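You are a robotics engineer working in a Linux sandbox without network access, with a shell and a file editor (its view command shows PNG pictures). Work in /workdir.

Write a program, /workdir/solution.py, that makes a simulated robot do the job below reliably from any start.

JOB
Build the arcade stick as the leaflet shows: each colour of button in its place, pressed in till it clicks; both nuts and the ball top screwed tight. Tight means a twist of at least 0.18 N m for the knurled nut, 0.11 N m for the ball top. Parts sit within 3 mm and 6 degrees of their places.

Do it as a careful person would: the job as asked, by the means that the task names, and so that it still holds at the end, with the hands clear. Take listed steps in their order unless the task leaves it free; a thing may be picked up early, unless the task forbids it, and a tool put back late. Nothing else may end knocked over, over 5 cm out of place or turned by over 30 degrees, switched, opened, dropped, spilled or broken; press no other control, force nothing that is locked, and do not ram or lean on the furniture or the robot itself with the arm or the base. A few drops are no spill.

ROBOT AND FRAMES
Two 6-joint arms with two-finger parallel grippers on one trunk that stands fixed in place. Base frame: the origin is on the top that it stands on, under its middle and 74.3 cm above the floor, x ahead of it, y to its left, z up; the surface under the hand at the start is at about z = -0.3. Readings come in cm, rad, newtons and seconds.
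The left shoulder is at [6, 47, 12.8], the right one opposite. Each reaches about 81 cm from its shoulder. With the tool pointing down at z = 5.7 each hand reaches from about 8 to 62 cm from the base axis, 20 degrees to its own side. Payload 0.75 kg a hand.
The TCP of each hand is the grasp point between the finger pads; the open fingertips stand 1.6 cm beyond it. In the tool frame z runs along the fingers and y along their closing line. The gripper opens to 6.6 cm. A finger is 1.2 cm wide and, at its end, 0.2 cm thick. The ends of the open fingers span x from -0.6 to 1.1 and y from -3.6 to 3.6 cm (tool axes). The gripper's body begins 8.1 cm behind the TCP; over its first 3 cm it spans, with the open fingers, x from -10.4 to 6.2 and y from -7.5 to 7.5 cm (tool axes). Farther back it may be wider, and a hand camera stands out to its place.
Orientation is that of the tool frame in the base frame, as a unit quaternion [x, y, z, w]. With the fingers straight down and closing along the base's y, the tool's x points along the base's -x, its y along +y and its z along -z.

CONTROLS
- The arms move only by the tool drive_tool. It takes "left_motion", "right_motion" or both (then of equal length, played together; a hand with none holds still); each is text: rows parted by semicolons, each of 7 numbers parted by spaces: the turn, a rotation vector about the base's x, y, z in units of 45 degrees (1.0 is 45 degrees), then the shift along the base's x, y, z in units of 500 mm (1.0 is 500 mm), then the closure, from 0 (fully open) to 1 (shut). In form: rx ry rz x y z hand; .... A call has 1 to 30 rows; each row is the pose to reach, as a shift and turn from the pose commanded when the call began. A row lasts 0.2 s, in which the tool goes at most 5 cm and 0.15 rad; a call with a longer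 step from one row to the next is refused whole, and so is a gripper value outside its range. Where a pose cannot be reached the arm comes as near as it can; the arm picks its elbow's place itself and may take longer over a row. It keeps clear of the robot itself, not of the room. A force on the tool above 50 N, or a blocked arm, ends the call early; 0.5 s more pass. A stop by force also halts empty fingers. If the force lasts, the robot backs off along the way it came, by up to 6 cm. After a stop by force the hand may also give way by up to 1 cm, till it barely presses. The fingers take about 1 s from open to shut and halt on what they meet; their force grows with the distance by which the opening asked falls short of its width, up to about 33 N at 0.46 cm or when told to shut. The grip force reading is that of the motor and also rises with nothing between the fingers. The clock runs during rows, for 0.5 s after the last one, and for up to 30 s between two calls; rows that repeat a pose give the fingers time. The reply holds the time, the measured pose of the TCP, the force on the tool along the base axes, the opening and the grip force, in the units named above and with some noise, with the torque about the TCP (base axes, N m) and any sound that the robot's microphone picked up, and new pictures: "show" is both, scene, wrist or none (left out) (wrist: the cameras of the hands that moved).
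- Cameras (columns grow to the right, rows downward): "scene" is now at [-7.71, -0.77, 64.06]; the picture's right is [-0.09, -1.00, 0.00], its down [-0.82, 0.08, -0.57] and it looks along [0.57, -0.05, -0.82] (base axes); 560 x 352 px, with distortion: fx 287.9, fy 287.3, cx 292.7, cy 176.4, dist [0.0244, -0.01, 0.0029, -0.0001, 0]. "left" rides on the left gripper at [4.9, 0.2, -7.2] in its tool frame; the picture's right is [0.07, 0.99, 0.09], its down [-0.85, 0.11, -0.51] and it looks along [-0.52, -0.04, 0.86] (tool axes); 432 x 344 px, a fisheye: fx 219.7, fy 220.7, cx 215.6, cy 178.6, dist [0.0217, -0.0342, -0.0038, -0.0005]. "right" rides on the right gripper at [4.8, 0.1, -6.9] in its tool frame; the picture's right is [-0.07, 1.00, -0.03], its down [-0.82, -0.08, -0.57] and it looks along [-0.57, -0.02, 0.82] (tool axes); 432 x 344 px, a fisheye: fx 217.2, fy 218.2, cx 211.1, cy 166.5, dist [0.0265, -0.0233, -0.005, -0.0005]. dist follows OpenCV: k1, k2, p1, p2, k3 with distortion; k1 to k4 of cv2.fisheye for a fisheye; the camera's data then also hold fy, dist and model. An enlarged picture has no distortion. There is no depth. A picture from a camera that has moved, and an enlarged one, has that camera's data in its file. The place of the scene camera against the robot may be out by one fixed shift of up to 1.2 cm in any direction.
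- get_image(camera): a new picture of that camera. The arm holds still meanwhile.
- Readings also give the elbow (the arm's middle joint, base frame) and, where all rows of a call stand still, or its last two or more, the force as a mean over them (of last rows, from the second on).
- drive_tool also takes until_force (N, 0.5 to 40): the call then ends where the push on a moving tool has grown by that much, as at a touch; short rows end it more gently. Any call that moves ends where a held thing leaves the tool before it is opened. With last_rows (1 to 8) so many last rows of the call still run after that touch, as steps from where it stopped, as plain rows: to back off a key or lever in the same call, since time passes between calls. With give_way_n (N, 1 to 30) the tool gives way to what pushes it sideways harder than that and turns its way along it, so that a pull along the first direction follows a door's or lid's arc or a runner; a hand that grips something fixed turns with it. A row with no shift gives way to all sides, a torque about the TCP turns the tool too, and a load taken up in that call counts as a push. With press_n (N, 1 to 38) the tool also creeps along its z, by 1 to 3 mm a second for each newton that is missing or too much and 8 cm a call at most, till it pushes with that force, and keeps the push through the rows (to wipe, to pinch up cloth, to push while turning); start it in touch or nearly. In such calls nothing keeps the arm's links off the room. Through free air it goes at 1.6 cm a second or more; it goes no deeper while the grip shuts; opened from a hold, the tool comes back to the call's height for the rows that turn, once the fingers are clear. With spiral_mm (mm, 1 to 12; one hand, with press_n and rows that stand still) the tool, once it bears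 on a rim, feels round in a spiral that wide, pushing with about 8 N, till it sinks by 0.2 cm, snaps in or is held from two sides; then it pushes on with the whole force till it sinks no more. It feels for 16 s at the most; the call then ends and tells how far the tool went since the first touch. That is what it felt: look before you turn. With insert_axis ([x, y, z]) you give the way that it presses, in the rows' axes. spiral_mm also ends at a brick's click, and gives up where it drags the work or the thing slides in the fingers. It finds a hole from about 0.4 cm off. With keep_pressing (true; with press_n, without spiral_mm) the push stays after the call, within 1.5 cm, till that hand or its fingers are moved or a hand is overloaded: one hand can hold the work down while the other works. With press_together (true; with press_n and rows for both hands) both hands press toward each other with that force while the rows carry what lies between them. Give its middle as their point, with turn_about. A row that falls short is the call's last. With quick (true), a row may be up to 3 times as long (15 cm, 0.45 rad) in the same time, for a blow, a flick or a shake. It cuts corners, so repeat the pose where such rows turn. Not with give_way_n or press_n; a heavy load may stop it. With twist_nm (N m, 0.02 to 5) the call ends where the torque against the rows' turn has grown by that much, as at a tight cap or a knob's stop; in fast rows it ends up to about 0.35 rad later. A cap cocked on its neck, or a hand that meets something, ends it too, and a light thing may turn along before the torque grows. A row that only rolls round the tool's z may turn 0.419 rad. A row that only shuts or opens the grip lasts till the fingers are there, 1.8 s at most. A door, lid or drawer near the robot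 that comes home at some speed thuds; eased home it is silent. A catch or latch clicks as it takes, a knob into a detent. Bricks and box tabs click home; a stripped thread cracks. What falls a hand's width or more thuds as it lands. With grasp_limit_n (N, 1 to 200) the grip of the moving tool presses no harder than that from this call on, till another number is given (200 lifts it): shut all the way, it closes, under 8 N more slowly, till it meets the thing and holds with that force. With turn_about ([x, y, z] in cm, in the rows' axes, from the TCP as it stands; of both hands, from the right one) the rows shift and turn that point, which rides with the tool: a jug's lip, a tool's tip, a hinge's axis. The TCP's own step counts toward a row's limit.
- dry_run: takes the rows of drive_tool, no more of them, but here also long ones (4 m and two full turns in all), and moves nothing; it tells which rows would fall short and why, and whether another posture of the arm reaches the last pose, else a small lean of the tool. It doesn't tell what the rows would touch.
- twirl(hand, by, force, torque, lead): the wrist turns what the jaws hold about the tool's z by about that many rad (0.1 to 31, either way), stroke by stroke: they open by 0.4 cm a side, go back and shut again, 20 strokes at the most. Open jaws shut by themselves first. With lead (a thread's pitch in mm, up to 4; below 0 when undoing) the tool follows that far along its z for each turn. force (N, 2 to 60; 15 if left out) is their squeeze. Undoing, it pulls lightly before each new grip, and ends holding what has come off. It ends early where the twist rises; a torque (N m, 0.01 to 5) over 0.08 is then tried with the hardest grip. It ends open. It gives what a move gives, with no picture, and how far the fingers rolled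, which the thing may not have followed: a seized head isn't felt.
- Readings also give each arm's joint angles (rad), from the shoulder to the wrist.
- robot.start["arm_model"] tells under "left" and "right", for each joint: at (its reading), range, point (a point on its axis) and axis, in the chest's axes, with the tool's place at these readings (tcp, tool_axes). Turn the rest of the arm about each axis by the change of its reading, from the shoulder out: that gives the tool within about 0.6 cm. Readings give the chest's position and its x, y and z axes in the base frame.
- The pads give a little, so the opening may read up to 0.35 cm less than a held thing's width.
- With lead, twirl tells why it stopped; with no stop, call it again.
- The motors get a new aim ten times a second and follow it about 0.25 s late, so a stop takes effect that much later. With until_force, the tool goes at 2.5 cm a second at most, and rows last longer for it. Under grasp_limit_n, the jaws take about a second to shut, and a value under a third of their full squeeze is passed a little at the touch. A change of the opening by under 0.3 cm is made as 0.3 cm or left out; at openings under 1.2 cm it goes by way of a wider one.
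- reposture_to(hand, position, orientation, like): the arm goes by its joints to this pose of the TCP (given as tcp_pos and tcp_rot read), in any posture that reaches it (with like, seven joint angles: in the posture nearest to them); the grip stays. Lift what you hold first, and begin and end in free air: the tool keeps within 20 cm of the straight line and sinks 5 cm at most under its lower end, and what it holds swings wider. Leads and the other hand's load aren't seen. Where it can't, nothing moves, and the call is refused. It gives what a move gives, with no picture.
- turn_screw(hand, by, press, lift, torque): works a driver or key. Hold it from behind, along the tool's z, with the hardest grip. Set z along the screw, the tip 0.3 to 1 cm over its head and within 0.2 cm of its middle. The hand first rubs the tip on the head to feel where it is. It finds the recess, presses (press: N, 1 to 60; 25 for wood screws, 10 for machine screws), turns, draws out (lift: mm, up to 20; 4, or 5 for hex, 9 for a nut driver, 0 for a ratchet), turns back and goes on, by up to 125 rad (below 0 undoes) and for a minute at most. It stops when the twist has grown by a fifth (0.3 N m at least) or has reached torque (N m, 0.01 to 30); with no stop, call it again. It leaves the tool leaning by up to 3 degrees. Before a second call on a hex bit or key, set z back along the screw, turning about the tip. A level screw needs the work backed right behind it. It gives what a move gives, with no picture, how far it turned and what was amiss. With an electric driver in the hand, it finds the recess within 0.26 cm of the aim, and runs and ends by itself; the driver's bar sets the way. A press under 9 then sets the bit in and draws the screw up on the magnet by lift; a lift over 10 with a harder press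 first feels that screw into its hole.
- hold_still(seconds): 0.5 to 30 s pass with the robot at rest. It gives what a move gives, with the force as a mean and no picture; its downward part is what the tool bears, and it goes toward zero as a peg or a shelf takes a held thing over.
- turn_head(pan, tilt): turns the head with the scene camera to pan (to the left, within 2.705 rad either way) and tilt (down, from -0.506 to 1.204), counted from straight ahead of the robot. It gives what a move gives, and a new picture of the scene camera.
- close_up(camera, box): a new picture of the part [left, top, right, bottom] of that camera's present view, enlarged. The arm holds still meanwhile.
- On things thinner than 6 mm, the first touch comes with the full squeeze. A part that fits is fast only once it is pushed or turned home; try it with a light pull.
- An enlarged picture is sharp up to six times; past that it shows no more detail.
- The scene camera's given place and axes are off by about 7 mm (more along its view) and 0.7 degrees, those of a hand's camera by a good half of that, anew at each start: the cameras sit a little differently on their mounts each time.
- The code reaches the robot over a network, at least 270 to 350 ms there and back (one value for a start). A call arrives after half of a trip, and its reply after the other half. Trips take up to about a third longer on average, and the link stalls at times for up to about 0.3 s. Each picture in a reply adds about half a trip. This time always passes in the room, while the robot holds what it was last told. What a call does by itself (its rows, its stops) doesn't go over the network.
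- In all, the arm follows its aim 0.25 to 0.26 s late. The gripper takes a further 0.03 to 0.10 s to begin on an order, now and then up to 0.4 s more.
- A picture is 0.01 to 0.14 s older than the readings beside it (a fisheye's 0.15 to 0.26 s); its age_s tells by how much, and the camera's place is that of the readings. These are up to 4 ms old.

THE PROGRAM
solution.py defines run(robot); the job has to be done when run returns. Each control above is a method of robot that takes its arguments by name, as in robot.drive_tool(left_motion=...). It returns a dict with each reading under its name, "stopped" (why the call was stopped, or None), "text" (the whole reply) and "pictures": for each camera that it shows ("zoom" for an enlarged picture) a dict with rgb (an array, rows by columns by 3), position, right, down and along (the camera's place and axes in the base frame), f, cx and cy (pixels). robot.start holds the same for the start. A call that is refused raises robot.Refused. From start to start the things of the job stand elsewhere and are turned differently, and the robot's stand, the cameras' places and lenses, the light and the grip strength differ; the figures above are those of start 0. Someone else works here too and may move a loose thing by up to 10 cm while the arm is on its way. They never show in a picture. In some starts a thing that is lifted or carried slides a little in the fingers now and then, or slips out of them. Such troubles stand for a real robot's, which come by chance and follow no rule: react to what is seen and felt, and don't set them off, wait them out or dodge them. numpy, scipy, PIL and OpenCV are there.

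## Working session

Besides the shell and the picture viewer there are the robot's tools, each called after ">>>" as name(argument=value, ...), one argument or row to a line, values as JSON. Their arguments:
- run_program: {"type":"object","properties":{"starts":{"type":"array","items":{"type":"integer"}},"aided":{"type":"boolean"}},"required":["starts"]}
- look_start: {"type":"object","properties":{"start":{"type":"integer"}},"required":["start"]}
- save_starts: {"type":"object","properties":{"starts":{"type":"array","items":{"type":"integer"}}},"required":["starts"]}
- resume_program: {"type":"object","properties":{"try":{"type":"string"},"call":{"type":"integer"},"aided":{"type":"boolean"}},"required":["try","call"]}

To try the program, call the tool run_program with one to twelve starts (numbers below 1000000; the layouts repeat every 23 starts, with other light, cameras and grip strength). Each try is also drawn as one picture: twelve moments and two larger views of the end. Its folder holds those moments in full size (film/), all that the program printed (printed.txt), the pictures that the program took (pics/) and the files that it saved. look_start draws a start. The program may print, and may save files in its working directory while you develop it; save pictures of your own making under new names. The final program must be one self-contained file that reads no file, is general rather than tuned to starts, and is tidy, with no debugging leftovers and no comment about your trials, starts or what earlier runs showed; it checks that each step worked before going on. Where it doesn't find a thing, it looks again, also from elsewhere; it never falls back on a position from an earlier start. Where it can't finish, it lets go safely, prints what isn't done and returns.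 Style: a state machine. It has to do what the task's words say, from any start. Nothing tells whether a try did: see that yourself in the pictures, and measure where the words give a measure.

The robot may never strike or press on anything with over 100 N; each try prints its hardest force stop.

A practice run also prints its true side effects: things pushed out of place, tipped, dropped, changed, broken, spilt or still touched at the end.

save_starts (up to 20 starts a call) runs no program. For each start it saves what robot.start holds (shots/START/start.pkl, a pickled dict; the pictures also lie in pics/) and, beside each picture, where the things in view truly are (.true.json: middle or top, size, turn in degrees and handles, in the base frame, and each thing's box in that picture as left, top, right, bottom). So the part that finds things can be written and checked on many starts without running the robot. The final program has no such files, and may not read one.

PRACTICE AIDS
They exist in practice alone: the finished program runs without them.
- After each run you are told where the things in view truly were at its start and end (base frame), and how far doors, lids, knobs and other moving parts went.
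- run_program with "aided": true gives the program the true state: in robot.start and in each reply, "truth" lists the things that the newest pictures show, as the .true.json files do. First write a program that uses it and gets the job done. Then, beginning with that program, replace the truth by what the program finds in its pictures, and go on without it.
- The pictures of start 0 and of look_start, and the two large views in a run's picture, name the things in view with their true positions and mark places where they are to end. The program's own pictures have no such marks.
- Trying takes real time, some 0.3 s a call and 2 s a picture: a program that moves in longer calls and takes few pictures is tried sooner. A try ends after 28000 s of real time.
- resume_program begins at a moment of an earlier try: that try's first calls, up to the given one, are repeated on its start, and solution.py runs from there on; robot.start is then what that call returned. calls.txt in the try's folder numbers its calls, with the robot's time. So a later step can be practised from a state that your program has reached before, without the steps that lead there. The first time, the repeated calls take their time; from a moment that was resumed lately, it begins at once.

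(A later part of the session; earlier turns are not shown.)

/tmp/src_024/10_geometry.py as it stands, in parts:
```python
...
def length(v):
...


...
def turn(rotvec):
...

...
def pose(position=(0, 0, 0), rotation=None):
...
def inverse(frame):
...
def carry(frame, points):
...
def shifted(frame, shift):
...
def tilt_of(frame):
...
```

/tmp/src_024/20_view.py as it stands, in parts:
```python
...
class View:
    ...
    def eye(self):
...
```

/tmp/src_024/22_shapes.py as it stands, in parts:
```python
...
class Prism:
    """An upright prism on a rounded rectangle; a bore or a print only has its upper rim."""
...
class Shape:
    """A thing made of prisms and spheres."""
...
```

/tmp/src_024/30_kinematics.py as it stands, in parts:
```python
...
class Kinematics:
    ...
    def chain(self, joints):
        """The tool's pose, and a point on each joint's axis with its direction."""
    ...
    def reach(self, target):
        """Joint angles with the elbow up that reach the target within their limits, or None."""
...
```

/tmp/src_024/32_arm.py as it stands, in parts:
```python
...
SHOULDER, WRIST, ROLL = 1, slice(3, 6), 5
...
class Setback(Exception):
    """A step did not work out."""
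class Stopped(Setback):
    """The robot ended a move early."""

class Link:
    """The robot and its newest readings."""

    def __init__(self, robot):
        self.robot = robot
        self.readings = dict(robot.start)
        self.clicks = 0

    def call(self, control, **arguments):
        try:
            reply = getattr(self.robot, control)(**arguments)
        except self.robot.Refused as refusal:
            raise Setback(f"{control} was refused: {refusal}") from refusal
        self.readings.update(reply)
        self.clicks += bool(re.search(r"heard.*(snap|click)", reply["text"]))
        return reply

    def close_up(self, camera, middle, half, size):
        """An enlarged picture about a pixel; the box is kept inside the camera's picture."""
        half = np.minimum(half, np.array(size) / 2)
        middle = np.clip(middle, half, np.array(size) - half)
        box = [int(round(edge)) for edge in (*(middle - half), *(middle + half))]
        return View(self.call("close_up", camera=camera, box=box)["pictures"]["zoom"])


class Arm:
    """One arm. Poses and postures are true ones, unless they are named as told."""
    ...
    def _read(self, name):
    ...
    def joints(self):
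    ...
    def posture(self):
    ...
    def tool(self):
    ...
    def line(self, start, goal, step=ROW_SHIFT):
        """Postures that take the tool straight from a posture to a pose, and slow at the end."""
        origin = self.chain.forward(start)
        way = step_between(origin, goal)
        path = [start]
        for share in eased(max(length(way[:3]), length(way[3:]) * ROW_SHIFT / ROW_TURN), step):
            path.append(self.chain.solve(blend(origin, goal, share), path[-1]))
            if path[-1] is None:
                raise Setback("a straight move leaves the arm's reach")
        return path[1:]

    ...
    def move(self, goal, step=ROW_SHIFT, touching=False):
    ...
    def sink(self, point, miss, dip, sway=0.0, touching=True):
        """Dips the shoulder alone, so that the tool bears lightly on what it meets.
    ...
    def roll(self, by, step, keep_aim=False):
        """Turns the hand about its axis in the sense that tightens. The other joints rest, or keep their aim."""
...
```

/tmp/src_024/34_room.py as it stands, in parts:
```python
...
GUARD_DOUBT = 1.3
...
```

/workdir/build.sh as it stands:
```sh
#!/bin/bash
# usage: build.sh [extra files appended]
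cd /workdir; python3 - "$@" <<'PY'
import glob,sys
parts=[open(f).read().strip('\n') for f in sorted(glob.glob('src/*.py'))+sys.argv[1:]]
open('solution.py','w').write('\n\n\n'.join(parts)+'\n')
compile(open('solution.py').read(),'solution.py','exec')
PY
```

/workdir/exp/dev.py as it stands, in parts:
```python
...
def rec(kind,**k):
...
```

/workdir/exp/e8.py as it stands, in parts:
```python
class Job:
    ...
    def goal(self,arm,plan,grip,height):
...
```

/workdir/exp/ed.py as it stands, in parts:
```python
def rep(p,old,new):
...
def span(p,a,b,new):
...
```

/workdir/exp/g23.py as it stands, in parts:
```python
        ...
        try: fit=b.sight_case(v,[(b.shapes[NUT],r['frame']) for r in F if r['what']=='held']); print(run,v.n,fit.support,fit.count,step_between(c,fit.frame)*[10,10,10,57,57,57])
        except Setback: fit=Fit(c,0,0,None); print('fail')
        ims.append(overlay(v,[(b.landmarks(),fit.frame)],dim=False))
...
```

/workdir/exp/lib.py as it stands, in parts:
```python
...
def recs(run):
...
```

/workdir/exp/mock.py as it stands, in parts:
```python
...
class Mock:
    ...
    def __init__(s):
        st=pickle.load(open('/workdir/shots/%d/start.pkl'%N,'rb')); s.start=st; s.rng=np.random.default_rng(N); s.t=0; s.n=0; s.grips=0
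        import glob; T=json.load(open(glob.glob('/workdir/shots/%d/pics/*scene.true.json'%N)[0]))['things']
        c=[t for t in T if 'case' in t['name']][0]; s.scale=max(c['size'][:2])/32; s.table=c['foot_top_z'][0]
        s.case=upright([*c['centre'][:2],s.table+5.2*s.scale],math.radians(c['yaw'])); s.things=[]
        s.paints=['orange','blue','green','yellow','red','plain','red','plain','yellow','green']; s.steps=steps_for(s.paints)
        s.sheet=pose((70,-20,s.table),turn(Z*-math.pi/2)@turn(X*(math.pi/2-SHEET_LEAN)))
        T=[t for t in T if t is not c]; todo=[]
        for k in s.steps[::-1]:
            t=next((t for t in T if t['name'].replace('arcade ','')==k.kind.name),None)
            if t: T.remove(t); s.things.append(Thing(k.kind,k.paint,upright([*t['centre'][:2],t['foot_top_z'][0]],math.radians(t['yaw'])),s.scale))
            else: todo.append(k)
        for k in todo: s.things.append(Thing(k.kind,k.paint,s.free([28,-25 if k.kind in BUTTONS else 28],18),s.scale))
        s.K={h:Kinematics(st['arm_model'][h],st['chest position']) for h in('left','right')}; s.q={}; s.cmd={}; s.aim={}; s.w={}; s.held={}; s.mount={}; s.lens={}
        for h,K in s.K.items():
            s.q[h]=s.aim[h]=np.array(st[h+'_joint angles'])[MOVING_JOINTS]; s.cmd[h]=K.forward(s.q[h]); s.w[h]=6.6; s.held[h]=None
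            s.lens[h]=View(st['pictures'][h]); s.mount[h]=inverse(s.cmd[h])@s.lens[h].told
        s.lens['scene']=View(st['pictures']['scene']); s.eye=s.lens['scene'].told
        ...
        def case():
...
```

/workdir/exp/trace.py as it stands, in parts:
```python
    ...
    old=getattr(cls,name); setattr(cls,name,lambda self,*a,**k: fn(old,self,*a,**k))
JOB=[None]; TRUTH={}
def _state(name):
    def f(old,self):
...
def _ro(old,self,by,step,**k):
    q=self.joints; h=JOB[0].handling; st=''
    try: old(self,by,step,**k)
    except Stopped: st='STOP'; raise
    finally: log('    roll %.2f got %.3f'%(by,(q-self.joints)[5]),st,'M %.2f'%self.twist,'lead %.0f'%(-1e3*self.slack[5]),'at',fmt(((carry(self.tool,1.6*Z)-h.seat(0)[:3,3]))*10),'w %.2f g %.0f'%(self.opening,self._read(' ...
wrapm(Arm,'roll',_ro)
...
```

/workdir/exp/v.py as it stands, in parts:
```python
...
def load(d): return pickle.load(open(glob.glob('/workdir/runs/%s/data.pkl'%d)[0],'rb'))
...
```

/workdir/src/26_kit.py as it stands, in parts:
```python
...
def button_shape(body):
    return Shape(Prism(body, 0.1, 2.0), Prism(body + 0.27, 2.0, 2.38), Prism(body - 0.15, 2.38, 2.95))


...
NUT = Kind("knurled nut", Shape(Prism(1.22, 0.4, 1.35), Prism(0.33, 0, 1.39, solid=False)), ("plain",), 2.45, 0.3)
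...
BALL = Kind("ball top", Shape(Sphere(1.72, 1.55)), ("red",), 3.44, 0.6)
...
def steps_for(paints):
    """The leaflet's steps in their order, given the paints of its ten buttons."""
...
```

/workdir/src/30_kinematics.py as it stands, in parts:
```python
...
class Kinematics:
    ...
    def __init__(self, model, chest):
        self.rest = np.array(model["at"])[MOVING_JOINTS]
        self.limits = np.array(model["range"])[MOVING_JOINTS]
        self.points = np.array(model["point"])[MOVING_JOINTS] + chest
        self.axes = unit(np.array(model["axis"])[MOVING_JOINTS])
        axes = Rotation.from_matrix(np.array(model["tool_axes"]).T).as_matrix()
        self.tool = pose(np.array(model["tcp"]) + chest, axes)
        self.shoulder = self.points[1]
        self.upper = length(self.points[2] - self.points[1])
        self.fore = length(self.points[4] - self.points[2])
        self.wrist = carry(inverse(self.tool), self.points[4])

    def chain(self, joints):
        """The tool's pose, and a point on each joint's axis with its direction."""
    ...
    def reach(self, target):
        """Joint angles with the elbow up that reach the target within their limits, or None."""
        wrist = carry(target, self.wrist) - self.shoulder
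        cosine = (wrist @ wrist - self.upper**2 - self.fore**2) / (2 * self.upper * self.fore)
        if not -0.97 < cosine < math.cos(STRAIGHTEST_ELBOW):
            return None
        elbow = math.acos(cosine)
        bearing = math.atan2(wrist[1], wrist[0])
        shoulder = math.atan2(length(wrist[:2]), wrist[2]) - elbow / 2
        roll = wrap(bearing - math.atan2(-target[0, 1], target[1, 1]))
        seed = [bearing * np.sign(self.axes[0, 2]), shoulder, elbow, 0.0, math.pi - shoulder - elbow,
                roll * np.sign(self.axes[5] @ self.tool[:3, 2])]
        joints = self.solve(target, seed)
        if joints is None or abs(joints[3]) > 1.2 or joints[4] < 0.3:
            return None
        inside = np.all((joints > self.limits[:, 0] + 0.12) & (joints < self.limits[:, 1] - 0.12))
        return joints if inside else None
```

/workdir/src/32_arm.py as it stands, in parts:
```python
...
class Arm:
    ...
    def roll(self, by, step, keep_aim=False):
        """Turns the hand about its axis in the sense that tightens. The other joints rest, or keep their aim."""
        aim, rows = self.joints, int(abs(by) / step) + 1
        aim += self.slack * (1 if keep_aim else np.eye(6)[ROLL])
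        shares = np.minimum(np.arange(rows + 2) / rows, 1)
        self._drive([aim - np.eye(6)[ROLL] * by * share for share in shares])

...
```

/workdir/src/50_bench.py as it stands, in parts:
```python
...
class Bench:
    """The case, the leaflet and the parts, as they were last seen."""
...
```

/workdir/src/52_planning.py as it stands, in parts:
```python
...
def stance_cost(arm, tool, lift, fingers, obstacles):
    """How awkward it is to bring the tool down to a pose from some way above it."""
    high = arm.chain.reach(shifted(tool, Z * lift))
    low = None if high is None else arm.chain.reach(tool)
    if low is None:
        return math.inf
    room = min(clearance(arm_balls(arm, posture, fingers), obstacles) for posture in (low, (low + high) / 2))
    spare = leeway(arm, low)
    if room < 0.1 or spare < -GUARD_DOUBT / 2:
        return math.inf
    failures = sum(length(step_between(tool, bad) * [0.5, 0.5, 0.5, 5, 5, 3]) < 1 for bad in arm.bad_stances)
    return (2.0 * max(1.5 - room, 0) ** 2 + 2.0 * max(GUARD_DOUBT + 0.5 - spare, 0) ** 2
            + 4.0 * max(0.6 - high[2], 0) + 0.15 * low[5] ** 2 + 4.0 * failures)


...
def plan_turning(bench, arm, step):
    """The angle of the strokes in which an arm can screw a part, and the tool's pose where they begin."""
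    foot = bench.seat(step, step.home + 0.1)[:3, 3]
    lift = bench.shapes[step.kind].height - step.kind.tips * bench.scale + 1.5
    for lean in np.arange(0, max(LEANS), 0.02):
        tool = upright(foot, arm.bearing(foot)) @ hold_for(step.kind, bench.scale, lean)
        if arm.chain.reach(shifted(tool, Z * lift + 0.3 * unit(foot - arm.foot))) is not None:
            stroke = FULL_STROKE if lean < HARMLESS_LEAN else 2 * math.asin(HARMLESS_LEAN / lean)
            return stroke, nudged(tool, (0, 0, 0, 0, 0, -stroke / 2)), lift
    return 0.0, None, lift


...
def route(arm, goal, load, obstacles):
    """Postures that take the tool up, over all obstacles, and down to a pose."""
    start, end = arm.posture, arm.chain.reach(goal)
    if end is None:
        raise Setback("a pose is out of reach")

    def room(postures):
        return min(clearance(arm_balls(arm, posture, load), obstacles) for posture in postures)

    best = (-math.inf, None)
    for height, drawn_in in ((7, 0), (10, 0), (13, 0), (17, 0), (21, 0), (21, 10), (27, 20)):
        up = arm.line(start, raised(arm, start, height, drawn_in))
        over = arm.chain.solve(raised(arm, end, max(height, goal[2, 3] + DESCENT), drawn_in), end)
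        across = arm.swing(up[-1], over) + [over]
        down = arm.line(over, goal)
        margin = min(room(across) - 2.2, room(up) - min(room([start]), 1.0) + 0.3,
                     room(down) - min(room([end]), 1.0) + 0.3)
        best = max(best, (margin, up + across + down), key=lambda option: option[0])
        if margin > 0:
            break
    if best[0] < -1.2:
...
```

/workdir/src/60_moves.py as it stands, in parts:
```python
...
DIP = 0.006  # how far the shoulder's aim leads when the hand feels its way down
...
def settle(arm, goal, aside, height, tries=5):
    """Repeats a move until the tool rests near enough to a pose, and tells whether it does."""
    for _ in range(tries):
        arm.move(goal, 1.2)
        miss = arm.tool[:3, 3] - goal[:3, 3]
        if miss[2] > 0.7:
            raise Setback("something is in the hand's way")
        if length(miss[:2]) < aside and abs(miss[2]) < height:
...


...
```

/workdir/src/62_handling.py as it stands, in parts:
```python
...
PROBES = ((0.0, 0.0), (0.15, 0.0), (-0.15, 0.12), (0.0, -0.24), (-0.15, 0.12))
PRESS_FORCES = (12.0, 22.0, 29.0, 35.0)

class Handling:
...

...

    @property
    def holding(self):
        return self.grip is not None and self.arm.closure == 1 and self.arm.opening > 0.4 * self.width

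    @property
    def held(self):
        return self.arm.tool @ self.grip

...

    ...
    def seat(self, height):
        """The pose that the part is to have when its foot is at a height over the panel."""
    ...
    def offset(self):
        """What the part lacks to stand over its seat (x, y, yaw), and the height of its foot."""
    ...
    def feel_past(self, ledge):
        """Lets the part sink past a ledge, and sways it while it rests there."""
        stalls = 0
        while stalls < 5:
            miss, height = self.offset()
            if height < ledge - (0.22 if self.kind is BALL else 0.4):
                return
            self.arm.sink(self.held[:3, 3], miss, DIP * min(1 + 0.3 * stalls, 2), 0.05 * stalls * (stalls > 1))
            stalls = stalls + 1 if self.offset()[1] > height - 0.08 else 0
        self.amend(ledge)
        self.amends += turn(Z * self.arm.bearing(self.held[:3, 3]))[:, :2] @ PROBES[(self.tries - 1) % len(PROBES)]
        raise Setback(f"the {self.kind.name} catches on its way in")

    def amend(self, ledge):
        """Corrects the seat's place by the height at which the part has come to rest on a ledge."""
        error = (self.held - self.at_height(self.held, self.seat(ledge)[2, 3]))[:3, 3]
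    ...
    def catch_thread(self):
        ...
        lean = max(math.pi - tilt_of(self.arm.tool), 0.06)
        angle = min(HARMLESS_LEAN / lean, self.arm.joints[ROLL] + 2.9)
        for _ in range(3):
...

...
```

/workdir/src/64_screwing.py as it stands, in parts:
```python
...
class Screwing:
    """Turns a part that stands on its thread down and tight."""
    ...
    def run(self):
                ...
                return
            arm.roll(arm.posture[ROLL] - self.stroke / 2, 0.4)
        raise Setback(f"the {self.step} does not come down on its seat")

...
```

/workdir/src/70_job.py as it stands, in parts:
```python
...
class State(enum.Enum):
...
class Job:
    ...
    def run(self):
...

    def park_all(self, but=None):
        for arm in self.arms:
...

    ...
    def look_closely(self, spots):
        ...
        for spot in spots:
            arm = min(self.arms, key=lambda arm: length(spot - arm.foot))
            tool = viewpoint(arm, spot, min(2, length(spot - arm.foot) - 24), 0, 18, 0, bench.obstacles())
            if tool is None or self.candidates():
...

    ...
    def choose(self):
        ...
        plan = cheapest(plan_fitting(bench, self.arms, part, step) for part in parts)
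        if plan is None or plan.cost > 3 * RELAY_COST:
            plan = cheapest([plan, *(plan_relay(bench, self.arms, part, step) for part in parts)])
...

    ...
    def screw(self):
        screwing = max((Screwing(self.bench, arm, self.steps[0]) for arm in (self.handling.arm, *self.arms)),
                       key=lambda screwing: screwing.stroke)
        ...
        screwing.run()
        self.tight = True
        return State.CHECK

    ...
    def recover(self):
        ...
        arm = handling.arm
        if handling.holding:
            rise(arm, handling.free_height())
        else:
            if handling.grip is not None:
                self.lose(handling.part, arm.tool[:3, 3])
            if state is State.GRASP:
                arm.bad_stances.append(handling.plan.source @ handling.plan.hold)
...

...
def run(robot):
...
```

```bash
cd /workdir/exp && cat > _e.py <<'EOF'
from ed import *
# roll sense
rep('src/30_kinematics.py','''        self.wrist = carry(inverse(self.tool), self.points[4])
''','''        self.wrist = carry(inverse(self.tool), self.points[4])
        self.roll_sense = np.sign(self.axes[5] @ self.tool[:3, 2])
''')
rep('src/30_kinematics.py','''                roll * np.sign(self.axes[5] @ self.tool[:3, 2])]''','''                roll * self.roll_sense]''')
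rep('src/32_arm.py','''    @property
    def force(self):
        return self._read("ft_force")

''','''    @property
    def rolled(self):
        """How far the hand is turned from its middle, in the sense that tightens."""
        return self.chain.roll_sense * self.posture[ROLL]

''')
rep('src/32_arm.py','''aim - np.eye(6)[ROLL] * by * share for''','''aim + np.eye(6)[ROLL] * self.chain.roll_sense * by * share for''')
rep('src/64_screwing.py','''arm.roll(arm.posture[ROLL] - self.stroke / 2, 0.4)''','''arm.roll(-arm.rolled - self.stroke / 2, 0.4)''')
rep('src/62_handling.py','''self.arm.joints[ROLL] + 2.9)''','''2.85 - self.arm.rolled)''')
rep('exp/trace.py','''(q-self.joints)[5]),st,'M %.2f'%self.twist,'lead %.0f'%(-1e3*self.slack[5])''','''(self.joints-q)[5]*self.chain.roll_sense),st,'M %.2f'%self.twist,'lead %.0f'%(1e3*self.slack[5]*self.chain.roll_sense)''')
rep('exp/trace.py','''JOB=[None]; TRUTH={}''','''JOB=[None]; TRUTH={}
Arm.force=property(lambda self: self._read("ft_force"))''')
# far reach
rep('src/52_planning.py','''    return (2.0 * max(1.5 - room, 0) ** 2 + 2.0 * max(GUARD_DOUBT + 0.5 - spare, 0) ** 2
            + 4.0 * max(0.6 - high[2], 0) + 0.15 * low[5] ** 2 + 4.0 * failures)''','''    unsteadiness = 1 / math.sin(high[2] / 2)
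    return (2.0 * max(1.5 - room, 0) ** 2 + 2.0 * max(GUARD_DOUBT + 0.5 - spare, 0) ** 2
            + 1.5 * max(unsteadiness - 2.0, 0) ** 1.5 + 0.15 * low[5] ** 2 + 4.0 * failures)''')
rep('src/60_moves.py','''    for _ in range(tries):
        arm.move(goal, 1.2)
        miss = arm.tool[:3, 3] - goal[:3, 3]
        if miss[2] > 0.7:
            raise''','''    far_off = False
    for _ in range(tries):
        arm.move(goal, 1.2)
        miss = arm.tool[:3, 3] - goal[:3, 3]
        was_far_off, far_off = far_off, max(miss[2], length(miss[:2])) > 0.7
        if miss[2] > 2.0 or (far_off and was_far_off):
            raise''')
rep('src/26_kit.py','''Shape(Prism(body, 0.1, 2.0), Prism(body + 0.27, 2.0, 2.38), Prism(body - 0.15, 2.38, 2.95))''','''Shape(Prism(body, 0.25, 2.0), Prism(body + 0.28, 2.0, 2.36), Prism(body - 0.11, 2.36, 2.87))''')
EOF
python3 _e.py && python3 g35.py 025 | tail -40; cat ../src/22_shapes.py | sed -n 95,163p
```

```text
0 sc 1.043/1.043 pz 0.05 90/6 90/5 90/6 -1/7 -1/7 -1/7 -1/6 -2/7S3@-2 -1/7 -1/7
3 sc 1.011/1.014 pz 0.22 90/6S1@0 90/5R-6 -1/6 -2/7 -2/6S1@-2R-6 -1/7S1@-1R-8 -2/6 -1/7S4@2R-5
6 sc 1.000/1.000 pz -0.11 90/6R-9 90/6S2@-3R-3 0/6 -1/7 -2/7 -1/6 -1/7 -1/7 -1/6 90/7S2@-2
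8 sc 1.038/1.043 pz 0.09 90/8 90/6 90/7 0/6S1@-3 -1/6 -1/7 0/7 -1/7 0/6 -1/6
12 sc 0.961/0.957 pz 0.11 90/5R-8
13 sc 1.041/1.043 pz 0.21 -3/5 90/6S1@-4R-9 90/7S2@-4R-7 -2/8 -2/7R-9 -1/7S2@-1R-8 -3/5 0/8 -1/6 -1/6
14 sc 0.970/0.971 pz 0.02 90/4 90/5 -1/7 -1/5S4@-3R-4
15 sc 1.000/1.014 pz 0.10 90/5 90/5 90/6 -1/5 -2/4 -1/5S1@0 -1/6 0/6 -1/6 0/4S1@-4
16 sc 1.071/1.071 pz 0.13 90/8 90/6S1@-3 90/6 -1/8 0/7 -1/7 -1/6 -1/8R-8 -1/7 -1/7
17 sc 0.990/0.986 pz 0.02 90/6S1@-4 90/6 -2/7 0/7 -1/7S2@-4 -1/7 -1/6S1@-2 -1/5S1@-4 -1/7 -2/6
18 sc 0.936/0.943 pz 0.01 90/5 90/5 -3/4S1@-3R-6 -2/6 0/4 -1/6 -3/7R-9 0/8S1@-1 -2/5S1@-4R-9 90/5
19 sc 0.965/0.971 pz -0.09 90/6S4@-2R-9 90/5 -1/8 -1/8S1@-1 0/8R-8 -1/5R-8 -2/6 -1/6 -2/6R-5
[np.float64(-0.9999996777572948), np.float64(0.9999996819379898)] [array([-3.05,  3.05]), array([-3.05,  3.05])]
        heights, angles = np.linspace(-1, 1, 120), np.arange(120) * 2.39996
        spread = np.sqrt(1 - heights**2)
        return self.middle + self.radius * np.c_[spread * np.cos(angles), spread * np.sin(angles), heights]

    def distance(self, points):
        return np.linalg.norm(points - self.middle, axis=-1) - self.radius

    def edges(self, eye):
        sine = min(self.radius / length(eye - self.middle), 0.99)
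        facing = turn_between(Z, eye - self.middle)
        angles = np.linspace(0, 2 * math.pi, 64, endpoint=False)
        circle = np.c_[np.cos(angles), np.sin(angles), np.zeros(64)]
        points = self.radius * (circle * math.sqrt(1 - sine**2) + Z * sine)
        return self.middle + points @ facing.T, np.cross(Z, circle) @ facing.T

    def hides(self, points, eye):
        return np.zeros(len(points), bool)


class Shape:
    """A thing made of prisms and spheres."""

    def __init__(self, *pieces):
        self.pieces = pieces
        self.solids = [piece for piece in pieces if piece.solid]
        self.height = max(piece.top for piece in pieces)
        self.radius = max(np.linalg.norm(piece.hull()[:, :2], axis=1).max() for piece in pieces)
        self.core = max(piece.half.min() for piece in pieces)

    def scaled(self, scale):
        return Shape(*(piece.scaled(scale) for piece in self.pieces))

    def distance(self, points):
        return np.min([piece.distance(points) for piece in self.solids], axis=0)

    def edges(self, eye):
        """Visible edge points, their directions, and which of them are printed stripes."""
        found = [piece.edges(eye) for piece in self.pieces]
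        points, along = (np.vstack(arrays) for arrays in zip(*found))
        stripe = np.repeat([piece.stripe for piece in self.pieces], [len(f[0]) for f in found])
        hidden = np.zeros(len(points), bool)
        for piece in self.solids:
            hidden |= piece.hides(points, eye)
        return points[~hidden], along[~hidden], stripe[~hidden]


class Fingers:
    """The two fingers in the tool frame, at a given opening."""

    # Points of one finger: x, the distance outward from its gripping face, z.
    LINES = np.array([[[0.65, 0.0, 1.60], [-0.20, 0.0, 1.60]],
                      [[-0.52, 0.14, 1.51], [-0.93, 0.14, -1.39]],
                      [[0.85, 0.14, 1.51], [1.43, 1.44, -1.39]]])
    BODY = np.array([[0.85, 0.0, 1.6], [-0.4, 0.0, 1.6], [0.85, 0.12, 1.6], [-0.4, 0.12, 1.6],
                     [3.1, 0.0, -4.3], [-1.1, 0.0, -4.3], [3.1, 2.1, -4.3], [-1.1, 2.1, -4.3],
                     [3.1, 0.0, -6.5], [-1.1, 0.0, -6.5], [3.1, 2.1, -6.5], [-1.1, 2.1, -6.5]])

    def __init__(self, opening):
        self.opening = opening

    def both(self, points):
        return [(points + Y * self.opening / 2) * [1, side, 1] for side in (1, -1)]

    def edges(self, eye):
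        counts = (10, 24, 24)
        points = np.vstack([np.linspace(a, b, n) for (a, b), n in zip(self.LINES, counts)])
        along = np.repeat(unit(self.LINES[:, 1] - self.LINES[:, 0]), counts, axis=0)
        points = np.vstack(self.both(points))
        return points, np.vstack([along, along * [1, -1, 1]]), np.zeros(len(points), bool)
```

>>> save_starts(
  starts=[23,24,25,26,27,28,29,30,31,32,33,34,35,36,37,38,39,40,41,42],
)

```text
shots/23: start.pkl, pics/000_scene.true.json, pics/000_right.true.json, pics/000_left.true.json
shots/24: start.pkl, pics/000_scene.true.json, pics/000_right.true.json, pics/000_left.true.json
shots/25: start.pkl, pics/000_scene.true.json, pics/000_right.true.json, pics/000_left.true.json
shots/26: start.pkl, pics/000_scene.true.json, pics/000_right.true.json, pics/000_left.true.json
shots/27: start.pkl, pics/000_scene.true.json, pics/000_right.true.json, pics/000_left.true.json
shots/28: start.pkl, pics/000_scene.true.json, pics/000_right.true.json, pics/000_left.true.json
shots/29: start.pkl, pics/000_scene.true.json, pics/000_right.true.json, pics/000_left.true.json
shots/30: start.pkl, pics/000_scene.true.json, pics/000_right.true.json, pics/000_left.true.json
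shots/31: start.pkl, pics/000_scene.true.json, pics/000_right.true.json, pics/000_left.true.json
shots/32: start.pkl, pics/000_scene.true.json, pics/000_right.true.json, pics/000_left.true.json
shots/33: start.pkl, pics/000_scene.true.json, pics/000_right.true.json, pics/000_left.true.json
shots/34: start.pkl, pics/000_scene.true.json, pics/000_right.true.json, pics/000_left.true.json
shots/35: start.pkl, pics/000_scene.true.json, pics/000_right.true.json, pics/000_left.true.json
shots/36: start.pkl, pics/000_scene.true.json, pics/000_right.true.json, pics/000_left.true.json
shots/37: start.pkl, pics/000_scene.true.json, pics/000_right.true.json, pics/000_left.true.json
shots/38: start.pkl, pics/000_scene.true.json, pics/000_right.true.json, pics/000_left.true.json
shots/39: start.pkl, pics/000_scene.true.json, pics/000_right.true.json, pics/000_left.true.json
shots/40: start.pkl, pics/000_scene.true.json, pics/000_right.true.json, pics/000_left.true.json
shots/41: start.pkl, pics/000_scene.true.json, pics/000_right.true.json, pics/000_left.true.json
shots/42: start.pkl, pics/000_scene.true.json, pics/000_right.true.json, pics/000_left.true.json
```

```bash
cd /workdir && python3 - <<'EOF'
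import json,glob,numpy as np,collections
def things(s):
    out=[]
    for c in('scene','left','right'):
        d=json.load(open('shots/%d/pics/000_%s.true.json'%(s,c)))
        d=d if isinstance(d,list) else d.get('things',d)
        out+=d
    return out
t=things(23); print(t[0]); 
H=collections.defaultdict(list)
for s in list(range(20))+list(range(23,43)):
    T=things(s); case=[x for x in T if 'case' in x['name']][0]
    sc=max(case['size'])/32
    for x in T: H[x['name']].append((round(x['size'][2]/sc,1),x.get('tilt')))
for k,v in H.items(): print(k,collections.Counter(v).most_common(6))
for s in (0,4,19):
    for q in (s,s+23):
        T=things(q); print(q,[(x['name'][:6],np.round(x['centre'][:2]).tolist(),x.get('turn')) for x in T if x['name'][-4:] in('case','unit','late',' top')][:4])
EOF
grep -n "pieces\[0\]\|\.bottom\|button" src/44_parts.py src/34_room.py | head -20
```

```text
{'name': 'arcade stick case', 'centre': [33.0, -11.4, 3.3], 'size': [33.4, 19.8, 7.3], 'yaw': 178.0, 'tilt': 0, 'foot_top_z': [-0.3, 7.0], 'box': [253, 99, 351, 227]}
arcade stick case [((7.0, 0), 114), ((7.1, 0), 6)]
joystick unit [((8.3, 0), 120)]
square gate [((0.8, 0), 114), ((0.7, 0), 6)]
mounting plate [((0.5, 0), 120)]
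dust washer [((0.3, 0), 120)]
shaft sleeve [((3.0, 0), 120)]
knurled nut [((1.4, 0), 240)]
ball top [((3.3, 0), 84), ((3.2, 0), 36)]
large arcade button [((3.0, 0), 798), ((2.9, 0), 42)]
0 [('arcade', [33.0, -11.0], None), ('joysti', [26.0, 34.0], None), ('mounti', [35.0, 20.0], None), ('ball t', [34.0, 33.0], None)]
23 [('arcade', [33.0, -11.0], None), ('joysti', [26.0, 34.0], None), ('mounti', [35.0, 20.0], None), ('ball t', [34.0, 33.0], None)]
4 [('arcade', [26.0, 2.0], None), ('joysti', [2.0, 9.0], None), ('mounti', [30.0, 29.0], None), ('ball t', [30.0, 40.0], None)]
27 [('arcade', [26.0, 2.0], None), ('joysti', [2.0, 9.0], None), ('mounti', [30.0, 29.0], None), ('ball t', [30.0, 40.0], None)]
19 [('arcade', [42.0, 14.0], None), ('joysti', [23.0, 55.0], None), ('mounti', [46.0, 46.0], None), ('ball t', [40.0, -10.0], None)]
42 [('arcade', [42.0, 14.0], None), ('joysti', [23.0, 55.0], None), ('mounti', [46.0, 46.0], None), ('ball t', [40.0, -10.0], None)]
```

```bash
cd /workdir/exp && cat > _e.py <<'EOF'
from ed import *
rep('src/62_handling.py','''PRESS_FORCES =''','''# How far under a ledge a part must seem to be, to be surely past it; a thread stops it sooner.
SURE_DEPTH, DEPTH_TO_THREAD = 0.75, {NUT: 0.4, BALL: 0.22}
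PRESS_FORCES =''')
span('src/62_handling.py','''        stalls = 0
        while stalls < 5:''','''        self.amends += turn(Z * self.arm.bearing''','''        stalls = 0
        for _ in range(30):
            miss, height = self.offset()
            if height < ledge - DEPTH_TO_THREAD.get(self.kind, SURE_DEPTH):
                return
            sway = 0.05 * min(stalls, 4) if stalls > 1 else 0.0
            self.arm.sink(self.held[:3, 3], miss, DIP * min(1 + 0.3 * stalls, 2), sway)
            stalls = stalls + 1 if self.offset()[1] > height - 0.08 else 0
            if stalls == 3:
                self.amend(ledge)
            if stalls == 6:
                break
''')
rep('src/32_arm.py','''class Link:''','''class OutOfReach(Setback):
    """The arm cannot take up a pose."""


class Link:''')
rep('src/32_arm.py','''raise Setback("a straight move leaves the arm's reach")''','''raise OutOfReach("a straight move leaves the arm's reach")''')
rep('src/52_planning.py','''raise Setback("a pose is out of reach")''','''raise OutOfReach("a pose is out of reach")''')
rep('src/70_job.py','''        if handling.holding:
            return State.INSERT if handling.step and handling.tries < len(PROBES) else State.SET_DOWN
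''','''        if handling.holding:
            if handling.step and handling.tries < len(PROBES) and not isinstance(self.failed[1], OutOfReach):
                return State.INSERT
            handling.arm.bad_stances.append(handling.plan.target @ handling.plan.hold)
            return State.SET_DOWN
''')
EOF
python3 _e.py; grep -n "Stopped" ../src/*.py; sed -n 1,40p lib.py | cut -c1-220
cat > g39.py <<'EOF'
from lib import *
import json,pickle
class L: pass
for s in range(20):
    st=pickle.load(open('/workdir/shots/%d/start.pkl'%s,'rb')); l=L(); l.readings=st
    arms=[Arm(l,x) for x in('left','right')]
    d=json.load(open('/workdir/shots/%d/pics/000_scene.true.json'%s)); d=d if isinstance(d,list) else d['things']
    c=[x for x in d if 'case' in x['name']][0]; sc=max(c['size'])/32
    out=[]
    R=None
    import glob
    for f in sorted(glob.glob('/workdir/runs/0[12]?_start%d/rec.pkl'%s),reverse=True):
        for r in recs(f.split('/')[-2]):
            if r['kind']=='cal' and 'scale' in r: R=r; break
        if R: break
    if not R: print(s,'none'); continue
    b=Bench(arms,R['case'],R['scale']); steps=steps_for(['red']*10)
    for step in (steps[13],steps[14],steps[17]):
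        o=[]
        for a in arms:
            stroke,tool,lift=plan_turning(b,a,step)
            if stroke: o.append((stroke,'%s%.1f e%.2f/%.2f l%.2f'%(a.side[0],stroke,*[(lambda q:0 if q is None else q[2])(a.chain.reach(shifted(tool,Z*h))) for h in(0,lift)],math.pi-tilt_of(tool))))
        m=max(x[0] for x in o); out.append(' '.join(x[1] for x in o if x[0]==m))
    print(s,' | '.join(out).replace(' l0.00','').replace('4.7',''))
EOF
python3 g39.py
```

```text
../src/32_arm.py:16:class Stopped(Setback):
../src/32_arm.py:163:                raise Stopped(f"a move was stopped: {reply['stopped']}")
import glob,sys
PIXEL_ORIGIN=0.0
for f in sorted(glob.glob('/workdir/src/*.py')):
    exec(compile(open(f).read(),f,'exec'),globals())
from v import *
np.set_printoptions(precision=2, suppress=True, linewidth=170)
def tool_of(st,h): return pose(st[h+'_tcp_pos'],Rotation.from_quat(st[h+'_tcp_rot']).as_matrix())
def overlay(v,items,k=1,crop=None,dim=True):
    im=np.clip(v.rgb,0,255).astype('u1').copy()
    if dim: im[v.clear==0]=im[v.clear==0]*0.7+np.array([0,40,0])
    im=cv2.resize(im,None,fx=k,fy=k,interpolation=cv2.INTER_CUBIC); A=[]
    for sh,fr in items:
        _,px,_,_=outline_in(v,sh,fr); px=px[v.shows(px)]; A.append(px)
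        for p in px: cv2.circle(im,tuple(np.rint(((p+.5)*k-.5)*16).astype(int).tolist()),10,(0,255,255),-1,cv2.LINE_AA,4)
    if crop and len(A[0]):
        c=(A[0].min(0)+A[0].max(0))/2*k; r=int((A[0].max(0)-A[0].min(0)).max()*.62*k)
        im=cv2.resize(cv2.getRectSubPix(im,(2*r,2*r),tuple(map(float,c))),(crop,crop),interpolation=cv2.INTER_AREA)
    return im
def geofit(make,x0,obs,sig,reaches=(5,4,3,2,2)):
    """obs: list of [view, frame, scale, spread, prior]; fits the shape parameters over all views (Schur on the poses)"""
    x=np.array(x0,float); n=len(x)
    for reach in reaches:
        H=np.diag(1/np.broadcast_to(sig,n)**2.); g=-H@(x-x0); base=make(x); var=[make(x+1e-3*e) for e in np.eye(n)]
        for o in obs:
            v,fr,s,spread,prior=o[:5]; sh=base.scaled(s) if s else base
            o[1]=fr=refine(v,sh,fr,spread,prior,(reach,reach)).frame
            P,px,nm,stp=outline_in(v,sh,fr); ok=v.shows(px); P,px,nm,stp=P[ok],px[ok],nm[ok],stp[ok]
            if len(P)<12: continue
            miss,cl=edge_offsets(v,px,nm,stp,reach,v.pixels_per_cm(carry(fr,P.mean(0))))
            Jp=((np.array([v.project(carry(nudged(fr,e),P)) for e in 1e-4*np.eye(6)])-px)*nm).sum(2).T/1e-4
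            Jx=[]
            for b in var:
                _,q,_,_=outline_in(v,b.scaled(s) if s else b,fr); d=px[:,None]-q[None]; j=(d**2).sum(2).argmin(1); e=q[j]-px
                Jx.append(np.where(np.linalg.norm(e,axis=1)<.2,(e*nm).sum(1),0)/1e-3)
            Jx=np.array(Jx).T; w=cl/(1+(miss/(.5*reach))**2)**2; S=np.diag(1/np.array(spread,float)**2)
            A=Jp.T@(Jp*w[:,None])+S; B=Jx.T@(Jp*w[:,None]); Ai=np.linalg.inv(A)
            H=H+Jx.T@(Jx*w[:,None])-B@Ai@B.T; g=g+Jx.T@(w*miss)-B@Ai@(Jp.T@(w*miss)-S@step_between(prior,fr))
        x=x+np.linalg.solve(H,g)
    return x,np.sqrt(np.diag(np.linalg.inv(H)))
def recs(run):
0 r e1.38/1.33 | r e0.82/0.73 | r e1.06/0.93
1 r e1.03/0.97 | l e1.03/0.97 r e1.32/1.27 | l e0.80/0.60 l0.08 r e1.12/0.99
2 l e1.37/1.32 | l e1.75/1.71 | l e1.51/1.41
3 l e1.36/1.31 | l e1.70/1.66 | l e1.48/1.38
4 l e1.69/1.65 r e0.91/0.85 | l e1.18/1.13 r e1.53/1.48 | l e1.40/1.30 r e1.19/1.09
5 l e0.72/0.62 l0.06 r e0.69/0.59 | l e1.00/0.93 r e1.22/1.17 | l e0.76/0.56 l0.02 r e0.92/0.78
6 l e1.43/1.39 | l e1.67/1.62 r e0.70/0.61 l0.06 | l e1.50/1.40
7 l e0.69/0.57 l0.06 r e0.69/0.58 | l e1.20/1.14 r e1.07/1.00 | l e0.83/0.63 r e0.81/0.60
8 l e0.72/0.62 l0.06 | l e1.22/1.17 r e0.71/0.61 l0.06 | l e0.87/0.69
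9 l e0.68/0.58 r e0.86/0.79 | l e1.12/1.06 r e1.27/1.22 | l e0.85/0.67 r e1.02/0.88
10 l e0.68/0.57 l0.08 | l e1.05/0.99 r e0.89/0.81 | l e0.79/0.57 l0.04
11 l e0.93/0.86 r e0.67/0.57 l0.08 | l e1.30/1.26 r e0.99/0.93 | l e1.07/0.95 r e0.76/0.56 l0.04
12 l e1.71/1.67 | l e1.91/1.87 | l e1.76/1.67
13 l e1.54/1.49 | l e1.94/1.90 | l e1.69/1.59
14 l e1.20/1.14 | l e1.52/1.48 r e0.72/0.62 l0.08 | l e1.31/1.21
15 l e0.70/0.60 l0.06 r e0.92/0.85 | l e1.03/0.97 r e1.30/1.25 | l e0.77/0.56 l0.02 r e1.06/0.93
16 l e1.54/1.50 | l e1.86/1.81 | l e1.65/1.55
17 l e1.18/1.13 | l e1.51/1.46 r e0.70/0.60 l0.06 | l e1.30/1.19
18 l e1.45/1.40 | l e1.67/1.63 | l e1.51/1.42
19 l e1.47/1.43 | l e1.87/1.83 | l e1.62/1.54
```

```bash
cd /workdir/exp && cat > _e.py <<'EOF'
from ed import *
span('src/70_job.py','''        screwing = max((Screwing''','''        self.tight = True''','''        arm = self.handling.arm = self.nearest_arm(self.bench.seat(self.steps[0])[:3, 3])
        self.park_all(but=arm)
        Screwing(self.bench, arm, self.steps[0]).run()
''')
rep('src/70_job.py','''            arm = min(self.arms, key=lambda arm: length(spot - arm.foot))
''','''            arm = self.nearest_arm(spot)
''')
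rep('src/70_job.py','''    def park_all(self''','''    def nearest_arm(self, point):
        return min(self.arms, key=lambda arm: length(point - arm.foot))

    def park_all(self''')
rep('src/52_planning.py','''    return 0.0, None, lift
''','''    raise OutOfReach(f"no hand can turn the {step}")
''')
rep('src/32_arm.py','''class Stopped(Setback):
    """The robot ended a move early."""


''','')
rep('src/32_arm.py','raise Stopped(','raise Setback(')
rep('exp/trace.py','except Stopped:','except Setback:')
EOF
python3 _e.py; cd ..
./build.sh exp/dev.py exp/trace.py; (timeout 560 python3 exp/mock.py 0 | tail -5) & (timeout 560 python3 exp/mock.py 19 | tail -5); wait; grep -h STEP /tmp/mock/19/log.txt | cut -c13-100; tail -2 /tmp/mock/0/log.txt
```

```text
GRASP: the fingers did not close on the mounting plate
GRASP: the fingers did not close on the mounting plate
GRASP: the fingers did not close on the mounting plate
Not done: mounting plate, knurled nut, knurled nut, dust washer, shaft sleeve, ball top
MOCK 0 calls 584 time 1163 seated 12 clicked 10
The arcade stick is built.
MOCK 19 calls 733 time 1549 seated 18 clicked 10
STEP orange small button right cost 7.0 lean 0.52  r 42 68
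STEP blue small button right cost 4.5 lean 0.52  r 28 65
STEP green large button left cost 0.8 lean 0.08  r 57 48
STEP yellow large button left cost 0.0 lean -0.00  r 40 52
STEP red large button right cost 4.5 lean 0.52  r 57 66
STEP white large button left cost 1.7 lean 0.16  r 57 58
STEP red large button right cost 4.0 lean -0.00 RELAY r 45 48
STEP red large button left cost 0.0 lean -0.00  r 48 45
STEP white large button right cost 6.7 lean 0.52  r 28 67
STEP yellow large button left cost 4.4 lean 0.38  r 63 52
STEP green large button right cost 2.3 lean 0.16  r 34 59
STEP joystick unit left cost 0.1 lean -0.00  r 18 42
STEP square gate left cost 0.1 lean -0.00  r 21 42
STEP mounting plate left cost 1.6 lean -0.00  r 40 42
STEP knurled nut left cost 2.7 lean -0.00  r 37 47
STEP knurled nut left cost 5.4 lean -0.26  r 14 38
STEP dust washer left cost 0.0 lean -0.00  r 37 42
STEP shaft sleeve left cost 0.0 lean -0.00  r 23 42
STEP ball top left cost 5.0 lean 0.52  r 66 42
 581 1152.5 SETBACK grasp the fingers did not close on the mounting plate
 584 1162.8 real time 81
```

```bash
cd /workdir && grep -n -A7 "STEP mounting" /tmp/mock/0/log.txt | head -24 | cut -c1-120; grep -n "def grip\|def _close\|held" exp/mock.py | head -20 | cut -c1-220; for d in runs/02[45]_*; do echo -n "${d#runs/}: "; grep "STEP" $d/log.txt | sed -E 's/.*STEP (.*) (left|right) cost ([0-9.]+) lean ([-0-9.]+).*/\1 \4/' | awk '{l=$NF; if (l>0.2||l<-0.2) printf "%s %s; ", $(NF-1), l}'; echo; done
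```

```text
301: 413  804.1 STEP mounting plate left cost 9.0 lean -0.00 RELAY r 40 41
302- 416  816.3   hover 1.00 [0.2 2.5 -2.0 0.1 0.1 -0.1]
303- 417  818.6     settle 1 [0.6 0.5 0.2]
304- 418  820.9     settle 1 [-0.4 -0.5 -0.0]
305- 421  825.5   held 1.00 [-0.0 -0.1 0.0 0.1 -0.0 0.0] open 5.85/6.07
306- 423  834.9     settle 1 [0.8 0.6 -0.0]
307: 426  841.0 STEP mounting plate right cost 3.0 lean 0.08  r 58 52
308- 431  859.4   hover 1.00 [0.1 -0.4 0.2 -0.2 -0.0 0.0]
309- 432  861.7     settle 1 [-0.2 0.2 0.1]
310- 433  863.8     settle 1 [-0.2 -0.2 0.0]
311- 434  865.7     sink 8  F 0
312- 435  867.6     sink 8  F 0
313- 436  869.5     sink 8  F 0
314- 437  871.4     sink 8  F 0
--
317: 441  878.8 STEP mounting plate right cost 4.8 lean -0.16  r 58 52
318- 444  889.6   hover 1.00 [0.0 0.2 0.1 -0.2 -0.1 -0.0]
319- 445  891.9     settle 1 [0.5 -0.1 0.4]
320- 446  894.0     settle 1 [0.5 -0.1 -0.2]
321- 447  895.9     sink 8  F 0
322- 448  897.8     sink 8  F 0
323- 449  899.7     sink 8  F 0
324- 450  901.6     sink 8  F 0
--
23:        s.K={h:Kinematics(st['arm_model'][h],st['chest position']) for h in('left','right')}; s.q={}; s.cmd={}; s.aim={}; s.w={}; s.held={}; s.mount={}; s.lens={}
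25:            s.q[h]=s.aim[h]=np.array(st[h+'_joint angles'])[MOVING_JOINTS]; s.cmd[h]=K.forward(s.q[h]); s.w[h]=6.6; s.held[h]=None
39:        t=s.held[h][0]; s.held[h]=None; p=carry(inverse(s.case),t.frame[:3,3])/s.scale
56:            if s.held[h] and s.held[h][0].kind in TWISTS:
57:                p=carry(inverse(s.case),(T@s.held[h][1])[:3,3])/s.scale
58:                deep=max([k.entry-.7-p[2] for k in s.steps if k.kind is s.held[h][0].kind and length(p[:2]-k.place)<.5 and not s.held[h][0].step]+[0])
61:            if s.held[h] and s.held[h][0].kind in TWISTS and s.held[h][0].step:
62:                t=s.held[h][0]; t.turned=getattr(t,'turned',0)+dq; s.M=max(0,t.turned-12)*.8
64:            if s.held[h]:
65:                t,g=s.held[h]; t.frame=T@g
68:                    s.held[h]=None; t.frame=s.free(t.frame[:2,3],9); s.w[h]=0; s.cmd[h]=T; return s.reply('the held thing left',stopped='the held thing left the tool')
73:                    g=inverse(T)@t.frame; g[1,3]=0; s.held[h]=(t,g); w=tw; s.grips+=1
76:            if 'move%d'%s.grips in EV and not s.held[h] and not t.step and length((t.frame-s.tool(h))[:2,3])<1.5 and s.tool(h)[2,3]<13: EV.remove('move%d'%s.grips); t.frame=s.free(t.frame[:2,3],8)
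104:        inhand=[x[0] for x in s.held.values() if x]
024_start10: 
024_start2: 
024_start4: unit -0.26; 
024_start7: plate 0.26; 
025_start0: gate 0.26; 
025_start12: button 0.26; 
025_start13: button 0.38; button 0.38; button 0.26; 
025_start14: 
025_start15: 
025_start16: nut -0.26; top -0.38; 
025_start17: 
025_start18: button 0.26; button 0.26; button 0.38; 
025_start19: button 0.52; button 0.38; button 0.26; button 0.52; button 0.26; button 0.26; button 0.26; 
025_start3: button 0.26; button 0.38; button 0.26; 
025_start6: button 0.52; nut -0.38; nut -0.38; top 0.26; 
025_start8: button -0.38; button -0.26; 
```

```bash
cd /workdir && grep -h "STEP mount" runs/025_start0/log.txt; sed -i 's/plan.cost > 3 \* RELAY_COST/plan.cost > 4 * RELAY_COST/' src/70_job.py; ./build.sh exp/dev.py exp/trace.py; (timeout 560 python3 exp/mock.py 0 | tail -2) & (timeout 560 python3 exp/mock.py 12 | tail -2); wait; grep -h STEP /tmp/mock/0/log.txt /tmp/mock/12/log.txt | cut -c13-100 | grep -v "cost [012]\."
```

```text
 463  939.2 STEP mounting plate left cost 8.3 lean -0.00 RELAY r 40 42
 476  976.5 STEP mounting plate right cost 2.3 lean -0.00  r 59 52
Not done: mounting plate, knurled nut, knurled nut, dust washer, shaft sleeve, ball top
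MOCK 0 calls 559 time 1158 seated 12 clicked 10
The arcade stick is built.
MOCK 12 calls 705 time 1471 seated 18 clicked 10
STEP joystick unit left cost 4.2 lean -0.00 RELAY r 23 44
STEP mounting plate left cost 9.0 lean -0.00 RELAY r 40 41
STEP mounting plate right cost 3.0 lean 0.08  r 58 52
STEP mounting plate right cost 4.8 lean -0.16  r 58 52
STEP mounting plate right cost 6.0 lean 0.38  r 58 52
STEP mounting plate right cost 6.8 lean -0.38  r 58 52
STEP mounting plate right cost 7.0 lean 0.08  r 58 52
STEP mounting plate right cost 8.8 lean -0.16  r 58 52
STEP mounting plate right cost 10.0 lean 0.38  r 58 52
STEP mounting plate right cost 10.8 lean -0.38  r 58 52
STEP mounting plate right cost 11.0 lean 0.08  r 58 52
STEP mounting plate right cost 12.8 lean -0.16  r 58 52
STEP orange small button right cost 3.1 lean 0.38  r 29 62
STEP yellow large button right cost 3.3 lean 0.38  r 51 62
STEP red large button right cost 3.5 lean 0.26  r 21 61
STEP white large button right cost 3.5 lean 0.26  r 61 59
```

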